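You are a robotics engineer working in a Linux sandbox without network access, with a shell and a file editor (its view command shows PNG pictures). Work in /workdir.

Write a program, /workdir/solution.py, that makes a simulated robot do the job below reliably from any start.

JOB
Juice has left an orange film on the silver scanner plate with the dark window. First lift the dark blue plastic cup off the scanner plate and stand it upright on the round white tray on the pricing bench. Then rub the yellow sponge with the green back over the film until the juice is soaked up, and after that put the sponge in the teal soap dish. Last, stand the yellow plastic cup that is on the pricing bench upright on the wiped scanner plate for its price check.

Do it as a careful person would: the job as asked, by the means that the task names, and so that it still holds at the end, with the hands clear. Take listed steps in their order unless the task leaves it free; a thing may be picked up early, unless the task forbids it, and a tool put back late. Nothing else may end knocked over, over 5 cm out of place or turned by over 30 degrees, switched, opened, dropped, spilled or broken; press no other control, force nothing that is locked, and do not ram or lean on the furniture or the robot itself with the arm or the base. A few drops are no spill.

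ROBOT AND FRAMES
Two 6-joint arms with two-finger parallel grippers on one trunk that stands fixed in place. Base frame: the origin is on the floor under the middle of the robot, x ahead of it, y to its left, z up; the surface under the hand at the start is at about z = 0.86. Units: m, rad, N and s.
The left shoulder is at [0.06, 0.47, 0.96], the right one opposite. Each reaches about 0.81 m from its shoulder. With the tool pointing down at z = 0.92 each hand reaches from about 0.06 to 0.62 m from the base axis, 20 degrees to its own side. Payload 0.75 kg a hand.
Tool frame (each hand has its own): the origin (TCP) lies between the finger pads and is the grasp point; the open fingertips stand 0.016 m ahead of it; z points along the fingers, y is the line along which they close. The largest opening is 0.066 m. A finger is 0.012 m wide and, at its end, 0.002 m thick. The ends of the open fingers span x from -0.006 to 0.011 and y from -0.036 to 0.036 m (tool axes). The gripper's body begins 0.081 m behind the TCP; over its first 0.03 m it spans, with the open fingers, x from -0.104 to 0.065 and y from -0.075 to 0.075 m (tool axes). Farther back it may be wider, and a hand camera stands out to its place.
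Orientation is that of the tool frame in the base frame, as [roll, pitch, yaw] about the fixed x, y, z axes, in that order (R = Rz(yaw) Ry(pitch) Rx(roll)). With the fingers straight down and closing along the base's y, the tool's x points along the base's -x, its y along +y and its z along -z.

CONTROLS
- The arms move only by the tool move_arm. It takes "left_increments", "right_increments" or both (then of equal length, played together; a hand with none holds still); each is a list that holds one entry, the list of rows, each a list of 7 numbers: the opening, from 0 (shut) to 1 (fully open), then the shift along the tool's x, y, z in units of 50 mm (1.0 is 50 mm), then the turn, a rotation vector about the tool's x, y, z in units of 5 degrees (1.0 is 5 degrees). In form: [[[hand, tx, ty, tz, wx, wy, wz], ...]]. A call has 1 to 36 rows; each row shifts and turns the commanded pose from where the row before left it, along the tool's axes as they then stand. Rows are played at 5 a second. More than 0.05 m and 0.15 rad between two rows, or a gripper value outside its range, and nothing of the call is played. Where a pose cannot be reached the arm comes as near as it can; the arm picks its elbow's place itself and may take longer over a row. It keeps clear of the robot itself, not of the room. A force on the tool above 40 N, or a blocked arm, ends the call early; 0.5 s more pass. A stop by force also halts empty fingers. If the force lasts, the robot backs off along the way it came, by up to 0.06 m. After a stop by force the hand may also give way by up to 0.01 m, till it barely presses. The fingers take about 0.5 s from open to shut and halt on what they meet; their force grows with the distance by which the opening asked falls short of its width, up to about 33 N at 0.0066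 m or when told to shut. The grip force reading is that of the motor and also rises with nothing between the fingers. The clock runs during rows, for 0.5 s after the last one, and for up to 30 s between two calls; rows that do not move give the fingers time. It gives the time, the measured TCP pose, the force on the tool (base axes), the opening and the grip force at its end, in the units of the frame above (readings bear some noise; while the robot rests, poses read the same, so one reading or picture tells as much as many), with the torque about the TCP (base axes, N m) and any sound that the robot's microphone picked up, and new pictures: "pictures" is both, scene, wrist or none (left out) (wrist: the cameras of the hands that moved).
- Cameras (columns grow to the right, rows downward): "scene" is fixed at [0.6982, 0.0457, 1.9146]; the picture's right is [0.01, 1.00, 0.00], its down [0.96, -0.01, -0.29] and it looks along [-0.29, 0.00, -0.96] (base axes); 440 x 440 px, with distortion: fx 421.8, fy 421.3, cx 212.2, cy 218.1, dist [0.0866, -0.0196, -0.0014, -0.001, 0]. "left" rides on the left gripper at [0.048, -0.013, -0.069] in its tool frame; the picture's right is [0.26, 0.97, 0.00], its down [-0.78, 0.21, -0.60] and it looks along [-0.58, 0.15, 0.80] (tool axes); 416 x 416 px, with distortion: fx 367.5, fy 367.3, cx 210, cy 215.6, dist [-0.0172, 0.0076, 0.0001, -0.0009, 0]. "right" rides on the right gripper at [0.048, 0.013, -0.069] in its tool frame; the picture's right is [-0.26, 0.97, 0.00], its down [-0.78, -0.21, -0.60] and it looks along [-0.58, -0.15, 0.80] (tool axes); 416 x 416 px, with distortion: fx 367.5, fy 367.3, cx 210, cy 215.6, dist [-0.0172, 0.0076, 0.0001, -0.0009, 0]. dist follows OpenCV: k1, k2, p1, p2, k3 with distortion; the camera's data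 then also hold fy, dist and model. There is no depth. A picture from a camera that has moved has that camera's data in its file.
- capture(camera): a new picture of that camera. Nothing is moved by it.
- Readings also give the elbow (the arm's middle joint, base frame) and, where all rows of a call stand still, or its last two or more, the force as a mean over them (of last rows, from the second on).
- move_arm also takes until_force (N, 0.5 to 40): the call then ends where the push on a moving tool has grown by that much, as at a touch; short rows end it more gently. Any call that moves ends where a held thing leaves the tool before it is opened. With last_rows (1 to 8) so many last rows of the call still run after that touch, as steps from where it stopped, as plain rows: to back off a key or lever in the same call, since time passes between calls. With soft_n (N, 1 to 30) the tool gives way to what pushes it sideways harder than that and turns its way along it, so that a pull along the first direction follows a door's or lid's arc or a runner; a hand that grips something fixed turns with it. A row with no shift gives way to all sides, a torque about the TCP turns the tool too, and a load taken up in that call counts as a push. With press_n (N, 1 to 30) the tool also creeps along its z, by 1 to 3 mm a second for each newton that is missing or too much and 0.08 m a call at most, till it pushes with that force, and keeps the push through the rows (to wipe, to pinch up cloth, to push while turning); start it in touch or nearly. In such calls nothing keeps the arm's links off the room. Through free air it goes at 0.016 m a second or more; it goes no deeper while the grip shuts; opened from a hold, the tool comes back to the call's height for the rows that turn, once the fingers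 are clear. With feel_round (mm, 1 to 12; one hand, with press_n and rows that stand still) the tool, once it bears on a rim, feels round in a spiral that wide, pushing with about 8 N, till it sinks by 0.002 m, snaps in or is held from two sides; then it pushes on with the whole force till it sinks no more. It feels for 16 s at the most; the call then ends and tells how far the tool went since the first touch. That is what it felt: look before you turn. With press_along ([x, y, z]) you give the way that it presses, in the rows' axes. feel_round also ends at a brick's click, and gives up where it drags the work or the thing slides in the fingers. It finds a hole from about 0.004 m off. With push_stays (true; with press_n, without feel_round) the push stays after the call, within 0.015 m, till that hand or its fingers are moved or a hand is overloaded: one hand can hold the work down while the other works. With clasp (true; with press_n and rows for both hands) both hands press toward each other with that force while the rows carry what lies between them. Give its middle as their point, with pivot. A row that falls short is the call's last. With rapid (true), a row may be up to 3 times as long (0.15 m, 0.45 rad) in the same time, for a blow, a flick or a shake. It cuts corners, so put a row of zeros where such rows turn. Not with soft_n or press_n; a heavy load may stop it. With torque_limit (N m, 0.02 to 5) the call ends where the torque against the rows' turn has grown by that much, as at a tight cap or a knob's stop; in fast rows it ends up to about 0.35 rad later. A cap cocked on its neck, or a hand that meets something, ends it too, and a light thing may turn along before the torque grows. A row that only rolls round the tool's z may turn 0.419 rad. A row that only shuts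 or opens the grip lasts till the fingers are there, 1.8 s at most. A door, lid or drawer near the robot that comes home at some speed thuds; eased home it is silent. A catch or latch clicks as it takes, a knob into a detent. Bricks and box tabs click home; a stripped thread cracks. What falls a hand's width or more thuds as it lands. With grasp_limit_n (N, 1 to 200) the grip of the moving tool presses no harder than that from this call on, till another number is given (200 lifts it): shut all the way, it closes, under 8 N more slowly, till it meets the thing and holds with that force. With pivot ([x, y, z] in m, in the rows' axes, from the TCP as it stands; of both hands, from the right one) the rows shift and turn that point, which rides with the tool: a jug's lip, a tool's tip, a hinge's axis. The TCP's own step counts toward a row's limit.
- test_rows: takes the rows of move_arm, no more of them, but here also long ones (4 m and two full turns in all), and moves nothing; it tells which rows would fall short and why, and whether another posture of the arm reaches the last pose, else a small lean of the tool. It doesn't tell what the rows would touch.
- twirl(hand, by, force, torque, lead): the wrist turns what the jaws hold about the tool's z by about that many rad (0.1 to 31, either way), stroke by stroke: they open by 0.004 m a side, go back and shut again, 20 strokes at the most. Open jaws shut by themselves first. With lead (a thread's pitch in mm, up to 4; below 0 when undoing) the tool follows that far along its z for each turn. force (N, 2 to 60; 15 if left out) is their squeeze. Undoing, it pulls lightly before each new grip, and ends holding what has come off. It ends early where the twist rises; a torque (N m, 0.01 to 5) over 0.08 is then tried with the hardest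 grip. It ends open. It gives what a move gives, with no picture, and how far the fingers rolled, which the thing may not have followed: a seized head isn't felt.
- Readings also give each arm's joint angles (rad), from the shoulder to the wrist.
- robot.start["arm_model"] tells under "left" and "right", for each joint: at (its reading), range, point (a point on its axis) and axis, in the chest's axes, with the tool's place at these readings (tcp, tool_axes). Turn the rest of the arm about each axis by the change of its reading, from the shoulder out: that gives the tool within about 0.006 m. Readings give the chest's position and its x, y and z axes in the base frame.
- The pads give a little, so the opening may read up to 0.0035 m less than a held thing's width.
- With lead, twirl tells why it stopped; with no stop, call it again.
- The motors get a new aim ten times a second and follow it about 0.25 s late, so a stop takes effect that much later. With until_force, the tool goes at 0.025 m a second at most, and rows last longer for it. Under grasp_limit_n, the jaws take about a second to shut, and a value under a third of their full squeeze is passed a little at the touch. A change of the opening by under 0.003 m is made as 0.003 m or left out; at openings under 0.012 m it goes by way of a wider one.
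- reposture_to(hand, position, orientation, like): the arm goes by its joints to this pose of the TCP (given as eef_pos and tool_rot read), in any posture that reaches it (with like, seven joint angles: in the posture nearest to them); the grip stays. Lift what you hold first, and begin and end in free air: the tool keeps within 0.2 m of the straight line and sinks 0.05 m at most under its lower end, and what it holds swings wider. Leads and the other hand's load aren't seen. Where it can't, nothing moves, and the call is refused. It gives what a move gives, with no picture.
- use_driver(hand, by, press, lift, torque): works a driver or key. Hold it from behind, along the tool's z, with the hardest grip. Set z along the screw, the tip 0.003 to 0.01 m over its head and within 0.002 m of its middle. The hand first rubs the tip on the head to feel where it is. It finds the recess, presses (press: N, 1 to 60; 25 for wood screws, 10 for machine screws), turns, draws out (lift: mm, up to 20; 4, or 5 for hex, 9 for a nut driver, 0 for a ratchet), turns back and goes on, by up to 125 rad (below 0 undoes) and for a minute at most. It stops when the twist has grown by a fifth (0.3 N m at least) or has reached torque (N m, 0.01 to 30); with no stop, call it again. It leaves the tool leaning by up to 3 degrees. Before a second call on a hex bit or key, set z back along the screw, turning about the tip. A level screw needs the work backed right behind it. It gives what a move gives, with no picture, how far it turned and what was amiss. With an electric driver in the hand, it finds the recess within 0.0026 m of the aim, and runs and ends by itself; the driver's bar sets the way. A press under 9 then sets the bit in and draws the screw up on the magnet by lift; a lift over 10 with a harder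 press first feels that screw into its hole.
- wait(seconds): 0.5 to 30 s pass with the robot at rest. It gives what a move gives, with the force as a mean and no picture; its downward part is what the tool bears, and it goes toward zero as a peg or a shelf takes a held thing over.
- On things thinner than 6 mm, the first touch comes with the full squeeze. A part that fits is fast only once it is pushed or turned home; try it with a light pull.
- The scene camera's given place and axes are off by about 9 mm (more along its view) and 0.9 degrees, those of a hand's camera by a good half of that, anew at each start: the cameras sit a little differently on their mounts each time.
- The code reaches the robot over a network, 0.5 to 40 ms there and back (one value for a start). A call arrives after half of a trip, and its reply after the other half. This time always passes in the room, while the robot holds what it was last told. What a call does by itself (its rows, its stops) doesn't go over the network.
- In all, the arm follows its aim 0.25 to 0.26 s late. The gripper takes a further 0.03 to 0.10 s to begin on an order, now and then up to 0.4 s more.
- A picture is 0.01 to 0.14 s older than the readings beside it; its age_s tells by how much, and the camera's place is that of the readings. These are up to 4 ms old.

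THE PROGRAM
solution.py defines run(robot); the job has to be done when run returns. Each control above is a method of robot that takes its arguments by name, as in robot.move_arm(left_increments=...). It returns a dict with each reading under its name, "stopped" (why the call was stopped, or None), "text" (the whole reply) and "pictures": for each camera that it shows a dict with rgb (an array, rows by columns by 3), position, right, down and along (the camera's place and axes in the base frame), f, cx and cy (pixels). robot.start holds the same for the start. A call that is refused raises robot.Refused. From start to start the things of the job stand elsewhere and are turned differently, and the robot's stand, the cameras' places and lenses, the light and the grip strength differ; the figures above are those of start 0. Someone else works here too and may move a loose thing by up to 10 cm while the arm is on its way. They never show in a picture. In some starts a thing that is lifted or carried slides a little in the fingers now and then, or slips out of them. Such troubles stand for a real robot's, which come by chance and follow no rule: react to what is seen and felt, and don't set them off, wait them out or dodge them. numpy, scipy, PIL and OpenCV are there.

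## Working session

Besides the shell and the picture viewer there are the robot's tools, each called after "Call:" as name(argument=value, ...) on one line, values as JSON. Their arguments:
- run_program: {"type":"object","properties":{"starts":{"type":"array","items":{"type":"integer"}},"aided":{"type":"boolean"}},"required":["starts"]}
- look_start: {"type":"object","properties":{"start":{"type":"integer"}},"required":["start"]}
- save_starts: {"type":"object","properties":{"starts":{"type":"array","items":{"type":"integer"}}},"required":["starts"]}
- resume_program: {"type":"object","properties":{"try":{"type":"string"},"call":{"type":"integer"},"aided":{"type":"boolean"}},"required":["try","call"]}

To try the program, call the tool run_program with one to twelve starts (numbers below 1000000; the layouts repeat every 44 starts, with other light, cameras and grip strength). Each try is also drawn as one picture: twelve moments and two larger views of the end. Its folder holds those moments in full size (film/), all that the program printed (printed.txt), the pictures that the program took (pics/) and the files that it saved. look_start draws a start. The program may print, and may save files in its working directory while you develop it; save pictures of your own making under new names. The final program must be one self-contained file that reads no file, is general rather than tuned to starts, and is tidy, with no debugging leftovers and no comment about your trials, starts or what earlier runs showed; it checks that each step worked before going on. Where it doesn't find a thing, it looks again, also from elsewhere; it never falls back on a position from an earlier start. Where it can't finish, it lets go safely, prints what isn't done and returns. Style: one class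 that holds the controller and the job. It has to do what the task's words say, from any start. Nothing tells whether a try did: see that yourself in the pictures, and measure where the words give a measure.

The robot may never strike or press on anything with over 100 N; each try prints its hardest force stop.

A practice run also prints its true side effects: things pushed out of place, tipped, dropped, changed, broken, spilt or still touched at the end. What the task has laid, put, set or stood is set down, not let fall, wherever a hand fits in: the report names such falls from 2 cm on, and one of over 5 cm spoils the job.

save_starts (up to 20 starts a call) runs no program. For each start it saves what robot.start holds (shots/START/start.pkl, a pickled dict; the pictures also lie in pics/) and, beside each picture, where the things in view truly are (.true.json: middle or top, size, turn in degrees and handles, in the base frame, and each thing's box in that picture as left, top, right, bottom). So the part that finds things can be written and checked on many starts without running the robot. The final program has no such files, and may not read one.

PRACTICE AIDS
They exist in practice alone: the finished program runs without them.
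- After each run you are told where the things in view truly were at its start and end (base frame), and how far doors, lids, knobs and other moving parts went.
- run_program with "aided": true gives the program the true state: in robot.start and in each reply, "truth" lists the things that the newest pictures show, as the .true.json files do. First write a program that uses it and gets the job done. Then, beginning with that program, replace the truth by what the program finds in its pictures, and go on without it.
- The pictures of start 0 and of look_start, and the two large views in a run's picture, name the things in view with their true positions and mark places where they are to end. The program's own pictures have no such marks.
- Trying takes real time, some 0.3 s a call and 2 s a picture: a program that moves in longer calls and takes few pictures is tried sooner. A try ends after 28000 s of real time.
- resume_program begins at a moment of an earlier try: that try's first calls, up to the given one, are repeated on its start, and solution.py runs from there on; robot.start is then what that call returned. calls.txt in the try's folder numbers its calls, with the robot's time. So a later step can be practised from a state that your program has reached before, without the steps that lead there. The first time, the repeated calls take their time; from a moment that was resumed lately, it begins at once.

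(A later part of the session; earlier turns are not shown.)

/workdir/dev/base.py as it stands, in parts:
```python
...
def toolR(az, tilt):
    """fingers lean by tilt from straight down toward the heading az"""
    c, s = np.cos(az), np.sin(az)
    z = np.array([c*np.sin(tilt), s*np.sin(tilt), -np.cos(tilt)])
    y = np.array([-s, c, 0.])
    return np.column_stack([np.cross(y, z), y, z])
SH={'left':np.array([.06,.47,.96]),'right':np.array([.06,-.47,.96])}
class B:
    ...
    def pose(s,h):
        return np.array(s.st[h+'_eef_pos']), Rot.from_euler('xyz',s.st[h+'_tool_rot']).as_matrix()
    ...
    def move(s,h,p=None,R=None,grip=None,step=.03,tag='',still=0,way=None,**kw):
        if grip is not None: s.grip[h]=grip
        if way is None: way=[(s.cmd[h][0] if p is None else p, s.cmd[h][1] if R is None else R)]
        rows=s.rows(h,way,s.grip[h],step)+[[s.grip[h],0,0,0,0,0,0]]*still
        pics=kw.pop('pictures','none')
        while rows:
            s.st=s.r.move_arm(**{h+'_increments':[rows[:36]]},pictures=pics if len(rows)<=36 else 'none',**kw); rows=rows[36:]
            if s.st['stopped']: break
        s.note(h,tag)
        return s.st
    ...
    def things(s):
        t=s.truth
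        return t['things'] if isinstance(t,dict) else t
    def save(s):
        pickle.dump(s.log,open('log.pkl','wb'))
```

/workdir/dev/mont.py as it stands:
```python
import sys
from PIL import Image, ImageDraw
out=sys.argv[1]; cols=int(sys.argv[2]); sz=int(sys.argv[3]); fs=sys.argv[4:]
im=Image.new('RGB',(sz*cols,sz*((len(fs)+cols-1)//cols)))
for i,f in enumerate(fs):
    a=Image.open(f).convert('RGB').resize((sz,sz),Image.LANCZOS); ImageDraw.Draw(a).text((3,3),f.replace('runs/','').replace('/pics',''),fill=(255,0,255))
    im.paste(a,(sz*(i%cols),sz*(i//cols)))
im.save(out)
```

View /tmp/m.png

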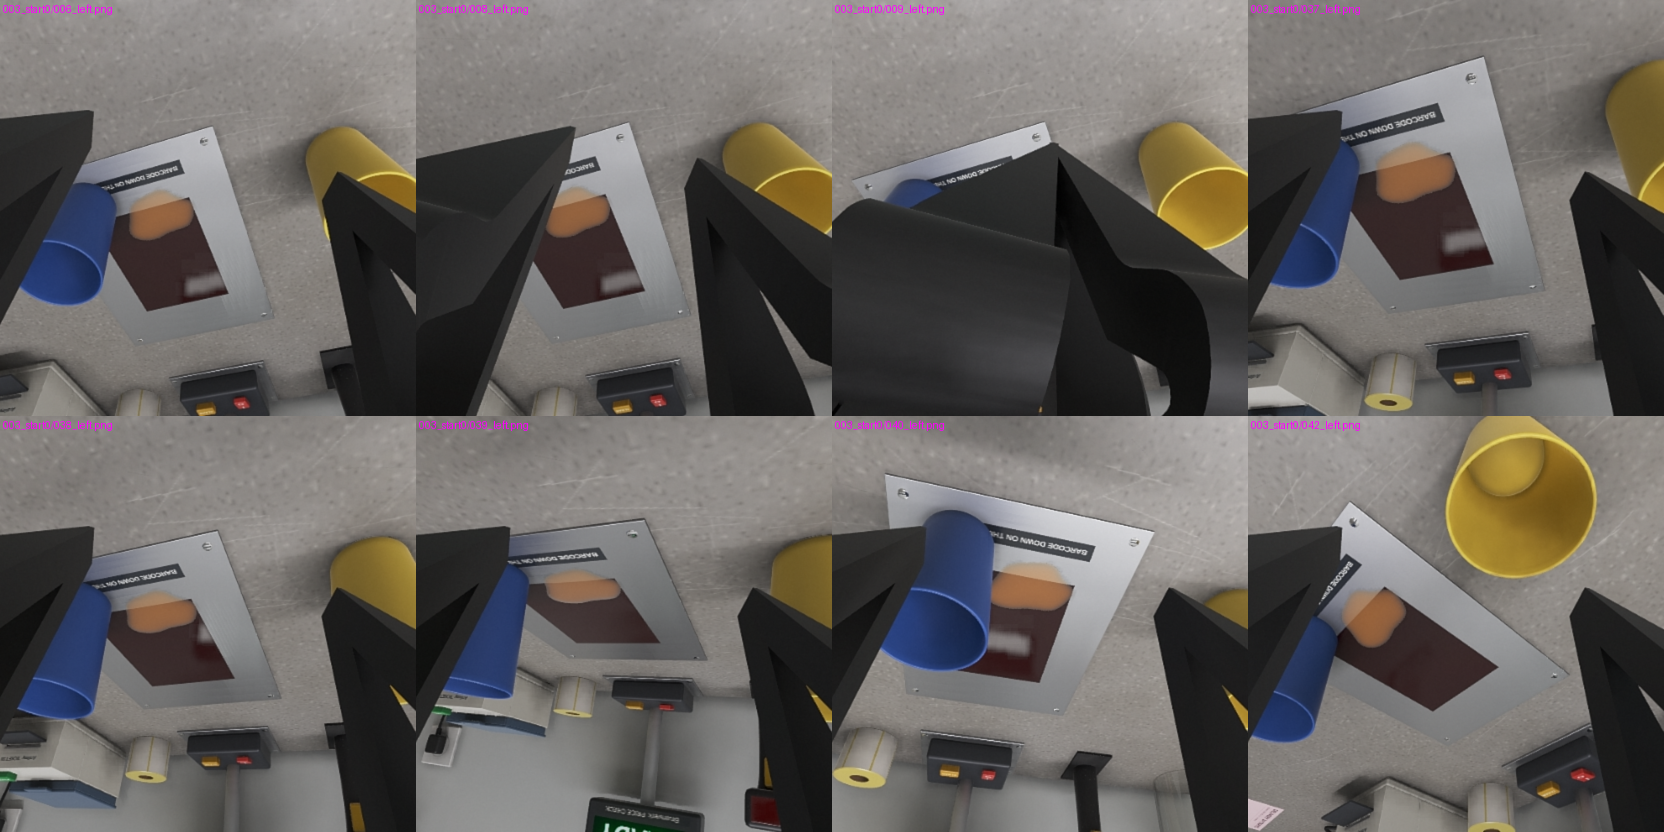

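```bash
cd /workdir; cat > dev/geo.py <<'E'
import numpy as np, cv2, pickle, json
from scipy.spatial.transform import Rotation as Rot
from scipy.optimize import least_squares
from scipy.ndimage import map_coordinates, gaussian_filter
np.set_printoptions(precision=4,suppress=True,linewidth=200)
def cam(p): return np.array(p['position'],float), Rot.from_matrix(np.column_stack([p['right'],p['down'],p['along']])).as_matrix()
def proj(p,X,c=None,R=None):
    if c is None: c,R=cam(p)
    v=(np.asarray(X,float)-c)@R
    x=v[...,0]/v[...,2]; y=v[...,1]/v[...,2]; r=x*x+y*y
    k1,k2,p1,p2,k3=p['dist']; g=1+r*(k1+r*(k2+r*k3))
    return np.stack([p['f']*(x*g+2*p1*x*y+p2*(r+2*x*x))+p['cx'],p['fy']*(y*g+p1*(r+2*y*y)+2*p2*x*y)+p['cy']],-1)
def ray(p,uv):
    K=np.array([[p['f'],0,p['cx']],[0,p['fy'],p['cy']],[0,0,1]])
    n=cv2.undistortPoints(np.array(uv,float).reshape(-1,1,2),K,np.array(p['dist'],float)).reshape(-1,2)
    return np.c_[n,np.ones(len(n))]
def back(p,uv,z,c=None,R=None):
    if c is None: c,R=cam(p)
    d=ray(p,uv)@R.T
    return c+d*((z-c[2])/d[:,2:])
def rect(cx,cy,z,a,b,n=25):
    P=[];T=[]
    k=np.array([[1,1],[-1,1],[-1,-1],[1,-1],[1,1]])*[a/2,b/2]
    for i in range(4):
        for t in np.linspace(.06,.94,n):
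            P.append([*(k[i]*(1-t)+k[i+1]*t+[cx,cy]),z]); T.append([*(k[i+1]-k[i]),0])
    return np.array(P),np.array(T)
def edges(p,img,P,T,c,R,rng,sign=None):
    u=proj(p,P,c,R); t=proj(p,P+T*1e-3,c,R)-u; n=np.c_[t[:,1],-t[:,0]]; n/=np.linalg.norm(n,axis=1)[:,None]
    s=np.arange(-rng,rng+.01,.25); q=u[:,None]+n[:,None]*s[None,:,None]
    v=map_coordinates(img,[q[...,1],q[...,0]],order=1,mode='nearest')
    g=np.abs(np.gradient(gaussian_filter(v,(0,3)),axis=1))
    k=g.argmax(1); i=np.arange(len(k))
    ok=(k>0)&(k<len(s)-1)&(u.min(1)>5)&(u.max(1)<img.shape[0]-5)&(g.max(1)>.4)
    return q[i,k],n,ok
E
cat > /tmp/a.py <<'E'
import sys; sys.path.insert(0,'dev')
from geo import *
log=pickle.load(open('runs/003_start0/log.pkl','rb'))
def win(p):
    a=cv2.GaussianBlur(p['rgb'],(0,0),1).astype(float)
    m=((a[...,0]>a[...,1]*1.18)&(a[...,0]<110)&(a[...,2]>a[...,1]*.8)).astype(np.uint8)
    return m
tiles=[]
x=np.zeros(6)
for tag,st,cmd in log:
    if 'left' not in st.get('pictures',{}) or tag in('g0','g0.5','v7','start'): continue
    p=st['pictures']['left']; c0,R0=cam(p); rgb=p['rgb'].astype(float); img=rgb[...,2]
    hsv=cv2.cvtColor(cv2.GaussianBlur(p['rgb'],(0,0),1),cv2.COLOR_RGB2HSV)
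    bad=((hsv[...,2]<62)&(hsv[...,1]<45))|(hsv[...,2]<35)|(hsv[...,1]>125)
    bad=cv2.dilate(cv2.erode(bad.astype(np.uint8),np.ones((5,5))),np.ones((15,15)))
    P1,T1=rect(.66,.15,.862,.28,.2); P2,T2=rect(.66,.15,.8622,.15,.11)
    P=np.r_[P1,P2];T=np.r_[T1,T2]
    f=lambda x:(c0+x[:3],Rot.from_rotvec(x[3:6]).as_matrix()@R0)
    gm=np.hypot(*np.gradient(gaussian_filter(img,2)))*(bad==0); gm=np.minimum(gm,4)
    best=-1
    for a in np.arange(-.1,.1,.005):
      for b in np.arange(-.1,.1,.005):
        y=np.r_[0,0,0,R0@[a,b,0]]; u=proj(p,P,*f(y)); sc=map_coordinates(gm,[u[:,1],u[:,0]],order=0).sum()
        if sc>best: best=sc;x=y
    for rng in (10,7,5,3,3):
        q,n,ok=edges(p,img,P,T,*f(x),rng)
        ok&=map_coordinates(bad,[q[:,1],q[:,0]],order=0)==0
        r=least_squares(lambda x:((proj(p,P[ok],*f(x))-q[ok])*n[ok]).sum(1),x,loss='cauchy',f_scale=rng/6); x=r.x
    c,R=f(x); tp=np.array(st['left_eef_pos']); TR=Rot.from_euler('xyz',st['left_tool_rot']).as_matrix()
    tcp=c+R@R0.T@(tp-c0)
    print(tag[:20].ljust(20),ok.sum(),'%.2f'%np.median(abs(r.fun)),'cam',np.round(x[:3]*1e3,1),'tcp',np.round((tcp-tp)*1e3,1),'rot tool',np.round(np.degrees(TR.T@x[3:]),2),st['left_joint angles'])
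    if tag[0]=='v':
        im=p['rgb'].copy()
        for u in proj(p,P): cv2.circle(im,tuple(np.int32(u)),1,(255,0,0))
        for u in proj(p,P,c,R): cv2.circle(im,tuple(np.int32(np.round(u))),0,(0,255,0))
        tiles.append(im)
cv2.imwrite('/tmp/m.png',np.hstack(tiles[:4])[...,::-1])
E
python3 /tmp/a.py
```

```text
v0                   140 0.05 cam [1.4 2.2 6.7] tcp [0.2 1.  6.1] rot tool [-0.12  0.73  2.12] [0.48, 0.295, 0.0, 1.03, 0.0, 1.826, -0.044]
g1                   137 0.17 cam [1.7 0.8 7.8] tcp [ 0.4 -0.2  7.1] rot tool [-0.17  0.91  2.04] [0.48, 0.302, 0.0, 1.021, 0.0, 1.822, -0.045]
small[0.002, 0, 0]   134 0.03 cam [1.7 1.7 7.2] tcp [0.4 0.6 6.6] rot tool [-0.11  0.81  2.1 ] [0.476, 0.307, 0.0, 1.016, 0.0, 1.822, -0.049]
small[0.002, 0, 0]   137 0.02 cam [1.7 0.7 7.7] tcp [ 0.4 -0.2  7. ] rot tool [-0.23  0.88  2.05] [0.475, 0.314, 0.0, 1.007, 0.0, 1.822, -0.049]
small[0.002, 0, 0]   133 0.05 cam [1.8 1.2 7.7] tcp [0.5 0.1 7. ] rot tool [-0.13  0.88  2.07] [0.471, 0.319, 0.0, 1.0, 0.0, 1.822, -0.052]
small[-0.002, 0, 0]  138 0.01 cam [1.7 1.2 7.6] tcp [0.5 0.2 6.9] rot tool [-0.14  0.85  2.07] [0.471, 0.319, 0.0, 1.0, 0.0, 1.822, -0.054]
small[-0.002, 0, 0]  137 0.05 cam [1.8 2.  7. ] tcp [0.5 0.8 6.4] rot tool [-0.07  0.77  2.1 ] [0.471, 0.319, 0.0, 1.004, 0.0, 1.822, -0.054]
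small[-0.002, 0, 0]  139 0.04 cam [1.7 1.3 7.1] tcp [0.6 0.3 6.4] rot tool [-0.19  0.8   2.04] [0.473, 0.319, 0.0, 1.016, 0.0, 1.817, -0.052]
small[-0.002, 0, 0]  138 0.02 cam [1.6 1.9 6.6] tcp [0.4 0.8 6. ] rot tool [-0.13  0.78  2.09] [0.473, 0.319, 0.0, 1.025, 0.0, 1.813, -0.052]
small[0, 0.002, 0]   138 0.03 cam [1.4 1.9 6.9] tcp [0.2 0.7 6.4] rot tool [-0.12  0.74  2.09] [0.475, 0.319, 0.0, 1.037, 0.0, 1.808, -0.051]
small[0, 0.002, 0]   136 0.03 cam [1.4 1.6 7.1] tcp [0.2 0.5 6.5] rot tool [-0.14  0.8   2.06] [0.471, 0.319, 0.0, 1.037, 0.0, 1.808, -0.052]
small[0, 0.002, 0]   140 0.03 cam [1.7 2.1 6.5] tcp [0.5 0.9 6. ] rot tool [-0.18  0.75  2.12] [0.468, 0.318, 0.0, 1.047, 0.0, 1.806, -0.058]
small[0, 0.002, 0]   136 0.04 cam [1.5 1.4 7.1] tcp [0.3 0.3 6.5] rot tool [-0.18  0.82  2.05] [0.463, 0.314, 0.0, 1.052, 0.0, 1.805, -0.061]
small[0, 0.002, 0]   137 0.05 cam [1.8 1.7 7. ] tcp [0.5 0.6 6.4] rot tool [-0.13  0.78  2.11] [0.459, 0.309, 0.0, 1.063, 0.0, 1.799, -0.066]
small[0, -0.002, 0]  141 0.02 cam [1.6 1.5 6.9] tcp [0.4 0.4 6.3] rot tool [-0.18  0.76  2.08] [0.459, 0.307, 0.0, 1.063, 0.0, 1.799, -0.066]
small[0, -0.002, 0]  138 0.04 cam [1.7 1.8 6.7] tcp [0.5 0.6 6.1] rot tool [-0.14  0.76  2.13] [0.461, 0.307, 0.0, 1.061, 0.0, 1.799, -0.065]
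small[0, -0.002, 0]  136 0.03 cam [1.8 2.  7.3] tcp [0.6 0.8 6.7] rot tool [-0.1   0.79  2.1 ] [0.466, 0.307, 0.0, 1.058, 0.0, 1.801, -0.059]
small[0, -0.002, 0]  135 0.04 cam [2.  1.7 7.5] tcp [0.6 0.6 6.8] rot tool [-0.1   0.88  2.07] [0.471, 0.307, 0.0, 1.045, 0.0, 1.806, -0.054]
small[0, -0.002, 0]  138 0.03 cam [2.  1.3 7.6] tcp [0.8 0.3 6.9] rot tool [-0.18  0.87  2.09] [0.473, 0.307, 0.0, 1.044, 0.0, 1.806, -0.052]
small[0, 0, 0.003]   139 0.04 cam [1.8 1.4 7.1] tcp [0.5 0.3 6.4] rot tool [-0.15  0.83  2.1 ] [0.475, 0.307, 0.0, 1.028, 0.0, 1.817, -0.051]
small[0, 0, 0.003]   139 0.03 cam [1.5 1.6 6.9] tcp [0.3 0.5 6.3] rot tool [-0.12  0.78  2.04] [0.475, 0.307, 0.0, 1.016, 0.0, 1.829, -0.051]
small[0, 0, 0.003]   137 0.21 cam [2.  1.6 7.3] tcp [0.8 0.5 6.7] rot tool [-0.1   0.83  2.04] [0.475, 0.307, 0.0, 0.995, 0.0, 1.841, -0.051]
small[0, 0, 0.003]   133 0.23 cam [1.9 1.8 6.8] tcp [0.6 0.7 6.2] rot tool [-0.11  0.81  2.08] [0.475, 0.307, 0.0, 0.988, 0.0, 1.848, -0.051]
small[0, 0, 0.003]   136 0.04 cam [2.2 1.6 7.8] tcp [0.8 0.5 7.1] rot tool [-0.13  0.88  2.11] [0.475, 0.307, 0.0, 0.97, 0.0, 1.862, -0.051]
v1                   131 0.02 cam [0.5 1.9 6. ] tcp [-0.6  0.9  5.3] rot tool [-0.26  0.8   2.12] [0.476, 0.311, 0.0, 1.22, 0.01, 1.463, -0.049]
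v2                   141 0.02 cam [0.  3.  4.9] tcp [-0.9  1.6  4.3] rot tool [-0.14  0.68  2.24] [0.45, -0.04, 0.0, 1.777, 0.033, 1.082, -0.089]
v3                   154 0.24 cam [1.2 3.9 0.3] tcp [0.4 1.9 0.1] rot tool [0.02 0.34 2.5 ] [0.442, -0.12, 0.0, 2.119, 0.098, 0.564, -0.152]
v4                   127 0.02 cam [0.  1.6 3.8] tcp [0.2 0.4 3.7] rot tool [-0.63  0.29  2.23] [0.733, 0.419, 0.0, 1.028, -0.119, 1.557, 0.719]
v5                   125 0.04 cam [2.1 2.1 6.8] tcp [0.2 1.3 6.2] rot tool [0.22 0.69 2.1 ] [0.215, 0.531, 0.0, 0.775, 0.068, 1.78, -0.813]
v6                   138 0.03 cam [-0.4  2.3  4.5] tcp [-0.2  1.2  4.4] rot tool [-0.54  0.34  2.17] [0.785, 0.857, 0.0, 0.227, -0.141, 1.958, 0.841]
```

View /tmp/m.png

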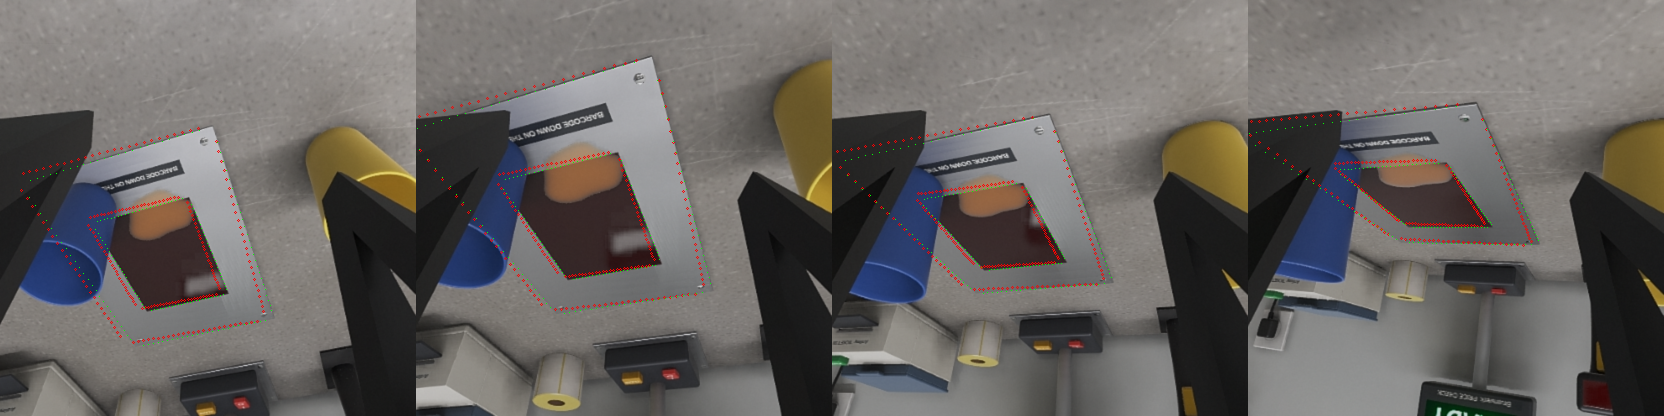

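```bash
cd /workdir; cat > /tmp/a2.py <<'E'
import sys; sys.path.insert(0,'dev')
from geo import *
for i in range(0,40):
    st=pickle.load(open(f'shots/{i}/start.pkl','rb')); o=[]
    for h in('left','right'):
        p=st['pictures'][h]; c,R=cam(p); TR=Rot.from_euler('xyz',st[h+'_tool_rot']).as_matrix()
        o+= [np.round(TR.T@(c-st[h+'_eef_pos'])*1e3,0),np.round(TR.T@R[:,2],2)]
        if h=='left': o+=[np.round(TR.T@R[:,0],2),p['f'],p['rgb'].shape[0]]
    print(i,*o[:6])
E
python3 /tmp/a2.py; python3 dev/mont.py /tmp/m.png 6 280 $(for i in 1 2 3 4 5 6 7 8 9 10 11 12 13 14 15 16 17 18; do echo shots/$i/pics/000_left.png; done)
```

```text
0 [ 48. -13. -68.] [-0.58  0.15  0.8 ] [0.26 0.97 0.  ] 367.5 416 [ 49.  13. -69.]
1 [ 48. -12. -69.] [-0.58  0.15  0.8 ] [0.26 0.97 0.  ] 367.5 416 [ 47.  13. -70.]
2 [ 47. -12. -68.] [-0.58  0.15  0.8 ] [0.25 0.97 0.  ] 367.5 416 [ 47.  13. -69.]
3 [ 48. -12. -68.] [-0.58  0.15  0.8 ] [ 0.26  0.97 -0.  ] 367.5 416 [ 48.  13. -70.]
4 [ 47. -13. -69.] [-0.58  0.15  0.8 ] [0.25 0.97 0.  ] 367.5 416 [ 48.  12. -70.]
5 [ 48. -13. -69.] [-0.58  0.15  0.8 ] [ 0.26  0.97 -0.  ] 367.5 416 [ 48.  13. -70.]
6 [ 47. -12. -69.] [-0.58  0.15  0.8 ] [0.26 0.97 0.  ] 367.5 416 [ 47.  13. -69.]
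7 [ 47. -12. -69.] [-0.58  0.15  0.8 ] [ 0.26  0.97 -0.  ] 367.5 416 [ 47.  13. -70.]
8 [ 49. -13. -69.] [-0.58  0.15  0.8 ] [0.26 0.97 0.  ] 367.5 416 [ 48.  14. -70.]
9 [ 48. -12. -69.] [-0.58  0.15  0.8 ] [ 0.26  0.97 -0.  ] 367.5 416 [ 47.  14. -70.]
10 [ 47. -13. -69.] [-0.58  0.15  0.8 ] [ 0.26  0.97 -0.  ] 367.5 416 [ 47.  12. -70.]
11 [ 51. -13. -67.] [-0.58  0.15  0.8 ] [ 0.26  0.97 -0.  ] 367.5 416 [ 48.  14. -70.]
12 [ 47. -12. -69.] [-0.58  0.15  0.8 ] [ 0.26  0.97 -0.  ] 367.5 416 [ 47.  12. -70.]
13 [ 48. -13. -69.] [-0.58  0.15  0.8 ] [ 0.26  0.97 -0.  ] 367.5 416 [ 49.  12. -70.]
14 [ 47. -13. -69.] [-0.58  0.15  0.8 ] [ 0.26  0.97 -0.  ] 367.5 416 [ 48.  12. -69.]
15 [ 49. -12. -69.] [-0.58  0.15  0.8 ] [0.26 0.97 0.  ] 367.5 416 [ 48.  14. -70.]
16 [ 47. -12. -69.] [-0.58  0.15  0.8 ] [ 0.26  0.97 -0.  ] 367.5 416 [ 48.  12. -70.]
17 [ 48. -12. -69.] [-0.58  0.15  0.8 ] [0.26 0.97 0.  ] 367.5 416 [ 47.  13. -69.]
18 [ 48. -12. -68.] [-0.58  0.15  0.8 ] [ 0.26  0.97 -0.  ] 367.5 416 [ 47.  13. -70.]
19 [ 47. -13. -69.] [-0.58  0.15  0.8 ] [0.26 0.97 0.  ] 367.5 416 [ 48.  12. -70.]
20 [ 47. -12. -69.] [-0.58  0.15  0.8 ] [ 0.26  0.97 -0.  ] 367.5 416 [ 47.  12. -70.]
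21 [ 48. -13. -68.] [-0.58  0.15  0.8 ] [0.26 0.97 0.  ] 367.5 416 [ 48.  12. -70.]
22 [ 47. -13. -68.] [-0.58  0.15  0.8 ] [ 0.25  0.97 -0.  ] 367.5 416 [ 47.  12. -70.]
23 [ 47. -13. -68.] [-0.58  0.15  0.8 ] [ 0.25  0.97 -0.  ] 367.5 416 [ 48.  12. -70.]
24 [ 49. -13. -69.] [-0.58  0.15  0.8 ] [0.25 0.97 0.  ] 367.5 416 [ 49.  13. -70.]
25 [ 49. -14. -68.] [-0.58  0.15  0.8 ] [ 0.26  0.97 -0.  ] 367.5 416 [ 49.  13. -69.]
26 [ 48. -12. -69.] [-0.58  0.15  0.8 ] [ 0.26  0.97 -0.  ] 367.5 416 [ 48.  13. -70.]
27 [ 48. -14. -68.] [-0.58  0.15  0.8 ] [0.26 0.97 0.  ] 367.5 416 [ 48.  13. -69.]
28 [ 49. -12. -69.] [-0.58  0.15  0.8 ] [ 0.26  0.97 -0.  ] 367.5 416 [ 48.  14. -69.]
29 [ 47. -12. -69.] [-0.58  0.15  0.8 ] [0.26 0.97 0.  ] 367.5 416 [ 47.  12. -70.]
30 [ 48. -12. -69.] [-0.58  0.15  0.8 ] [ 0.26  0.97 -0.  ] 367.5 416 [ 48.  13. -70.]
31 [ 48. -12. -69.] [-0.58  0.15  0.8 ] [0.26 0.97 0.  ] 367.5 416 [ 48.  14. -70.]
32 [ 48. -11. -69.] [-0.58  0.15  0.8 ] [ 0.26  0.97 -0.  ] 367.5 416 [ 47.  13. -70.]
33 [ 49. -13. -68.] [-0.58  0.15  0.8 ] [ 0.26  0.97 -0.  ] 367.5 416 [ 48.  13. -69.]
34 [ 48. -12. -69.] [-0.58  0.15  0.8 ] [ 0.26  0.97 -0.  ] 367.5 416 [ 48.  13. -69.]
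35 [ 48. -13. -69.] [-0.58  0.15  0.8 ] [0.26 0.97 0.  ] 367.5 416 [ 48.  13. -69.]
36 [ 47. -13. -69.] [-0.58  0.15  0.8 ] [ 0.26  0.97 -0.  ] 367.5 416 [ 48.  12. -69.]
37 [ 49. -13. -68.] [-0.58  0.15  0.8 ] [ 0.26  0.97 -0.  ] 367.5 416 [ 49.  13. -70.]
38 [ 48. -14. -69.] [-0.58  0.15  0.8 ] [ 0.26  0.97 -0.  ] 367.5 416 [ 49.  12. -70.]
39 [ 47. -13. -69.] [-0.58  0.15  0.8 ] [0.26 0.97 0.  ] 367.5 416 [ 48.  12. -69.]
```

View /tmp/m.png

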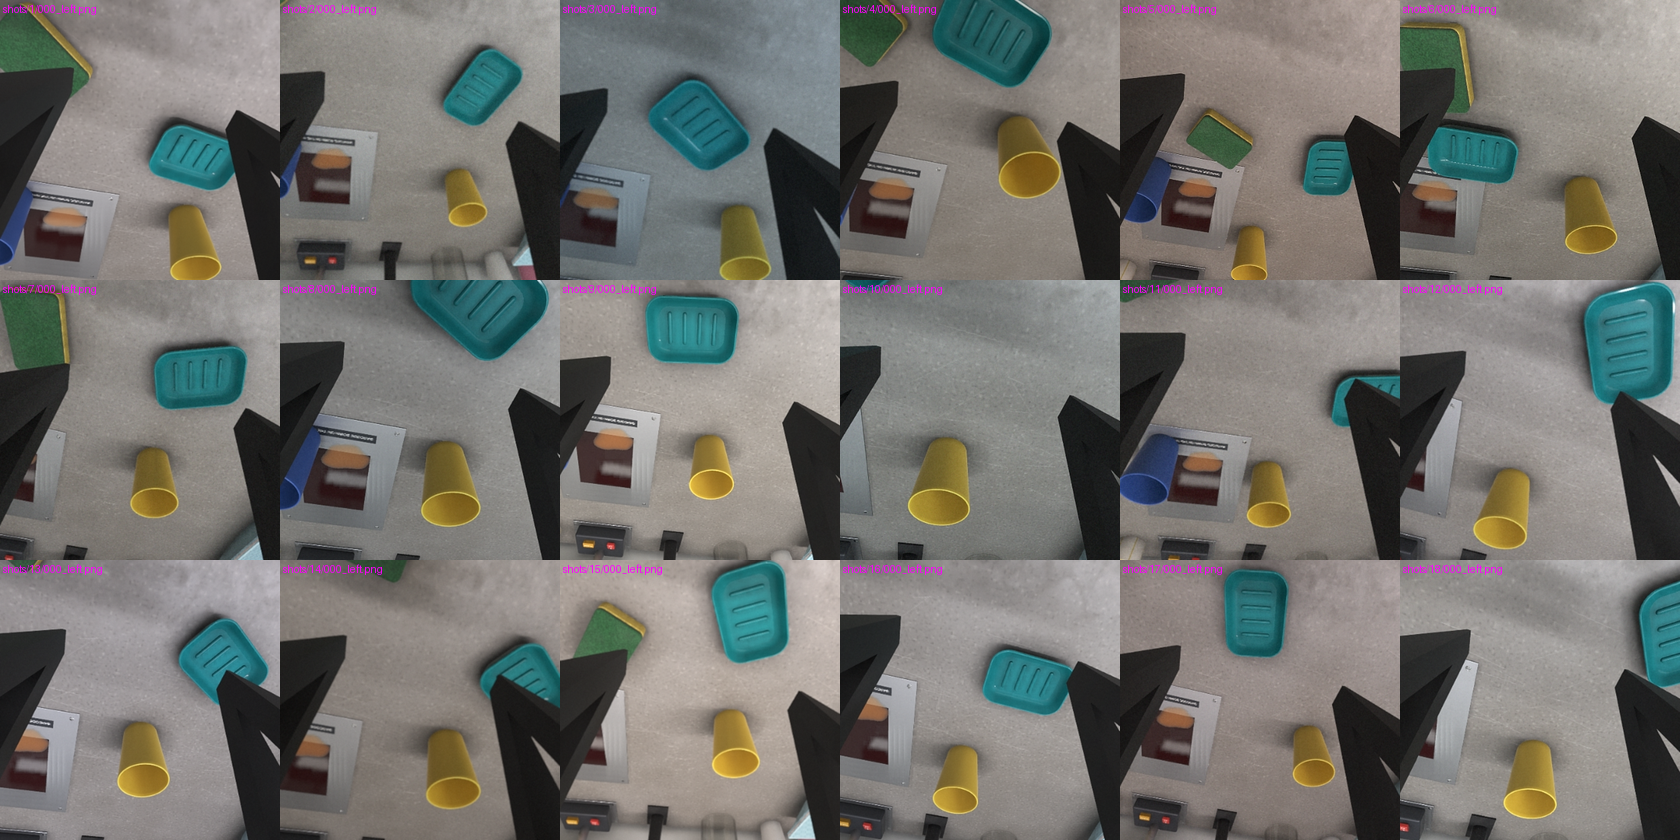

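```bash
cd /workdir; cat >> dev/base.py <<'E'

def Rz(a): return Rot.from_rotvec([0,0,a]).as_matrix()
def Ry(a): return Rot.from_rotvec([0,a,0]).as_matrix()
def Rx(a): return Rot.from_rotvec([a,0,0]).as_matrix()
L1,L2,L3,BEND=.3059,.3,.1997,.1974
def fk(h,q):
    A=Rz(q[0]); U=A@Ry(q[1]+BEND); F=A@Ry(q[1]+q[2]); T=F@Rz(q[3])@Ry(q[4])@Rz(q[5])
    return SH[h]+U[:,2]*L1+F[:,2]*L2+T[:,2]*L3, T
def ik(h,p,R):
    w=np.array(p)-R[:,2]*L3-SH[h]; d=np.linalg.norm(w)
    if d>L1+L2-.004: return None
    az=np.arctan2(w[1],w[0]); e=np.arccos((d*d-L1*L1-L2*L2)/(2*L1*L2))
    u=np.arctan2(np.hypot(w[0],w[1]),w[2])-np.arctan2(L2*np.sin(e),L1+L2*np.cos(e))
    M=(Rz(az)@Ry(u+e)).T@R
    q=np.array([az,u-BEND,e+BEND,np.arctan2(M[1,2],M[0,2]),np.arccos(M[2,2]),np.arctan2(M[2,1],-M[2,0])])
    if (q<[-3,-1.8,.04,-3,-1.8,-3]).any() or (q>[3,1.21,3.1,3,2.18,3]).any(): return None
    return q
def joints(st,h):
    q=np.delete(st[h+'_joint angles'],2)
    return q*([-1,1,1,-1,1,-1] if h=='left' else 1)
def jmove(b,h,p,R,**kw):
    q0=ik(h,*b.cmd[h]); q1=ik(h,p,R)
    n=max(1,int(np.ceil(max(abs(q1-q0).max()/.11,np.linalg.norm(p-b.cmd[h][0])/.035))))
    way=[fk(h,q0+(q1-q0)*t) for t in np.arange(1,n+1)/n]
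    return b.move(h,way=way,step=.048,**kw)
E
cat > dev/e2.py <<'E'
def run(robot):
    b=B(robot); D=np.radians
    rng=np.random.default_rng(int(abs(robot.start['left_eef_pos'][0])*1e4))
    try:
        for h,s in(('left',1),('right',-1)):
            print(fk(h,joints(b.st,h))[0]-b.pose(h)[0])
            b.move(h,b.cmd[h][0]*[1,1,0]+[0,0,1.1])
            jmove(b,h,np.array([.27,.55*s,1.08]),toolR(D(15*s),0),tag='park',pictures='both',still=1)
            for g in (.7,.4,.15,1): b.move(h,grip=g,still=2,tag='g%s'%g,pictures='wrist')
        T=b.things(); get=lambda n:[t for t in T if t['name']==n]
        plate=np.array(get('scanner plate')[0]['top'])
        for h,s,n in(('left',1,12),('right',-1,6)):
            k=0
            for _ in range(20000):
                az0=np.arctan2(*(plate-SH[h])[1::-1])
                R=toolR(az0+rng.uniform(-1.3,1.3),rng.uniform(-.1,.55))@Rx(rng.uniform(-.3,.3))
                d=R@[-.58,.15*s,.8]; p=plate-d*rng.uniform(.25,.42)
                q=ik(h,p,R)
                if p[2]<1.03 or q is None or q[4]<.5: continue
                jmove(b,h,p,R,tag='plate',pictures='wrist',still=2); k+=1
                if k==n: break
            if h=='left':
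                def look(c,az,tilt,offs,tag):
                    R=toolR(az,tilt); P=[c+Rz(az)@o for o in offs]; up=np.r_[P[0][:2],1.04]
                    if any(ik(h,p,R) is None or ik(h,p,R)[4]<.25 for p in P+[up]): print('skip',tag); return
                    jmove(b,h,up,R)
                    for p in P: b.move(h,p,R,tag=tag,pictures='wrist',still=2,step=.02)
                    b.move(h,up,R)
                for t in get('plastic cup'):
                    c=np.array(t['centre']); az=np.arctan2(*(c-SH[h])[1::-1])
                    look(c,az,rng.uniform(.5,.85),[[-.11,.01,.1],[-.05,.03,.09]],'cup')
                for t in get('sponge')+get('soap dish'):
                    c=np.array(t['centre']); az=np.arctan2(*(c-SH[h])[1::-1])
                    if 'corners' in t: kk=np.array(t['corners']); y=np.arctan2(*(kk[0]-kk[3])[1::-1]) if np.linalg.norm((kk[0]-kk[3])[:2])>.075 else np.arctan2(*(kk[0]-kk[1])[1::-1])
                    else: y=D(t['yaw'])
                    y=az+(y-az+np.pi/2)%np.pi-np.pi/2
                    look(c,y,rng.uniform(0,.5),[[-.05,0,.1],[-.01,0,.06]],t['name'])
            jmove(b,h,np.array([.27,.55*s,1.08]),toolR(D(15*s),0),tag='park2')
    finally: b.save()
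E
cat dev/base.py dev/e2.py > solution.py
```

```text
(no output)
```

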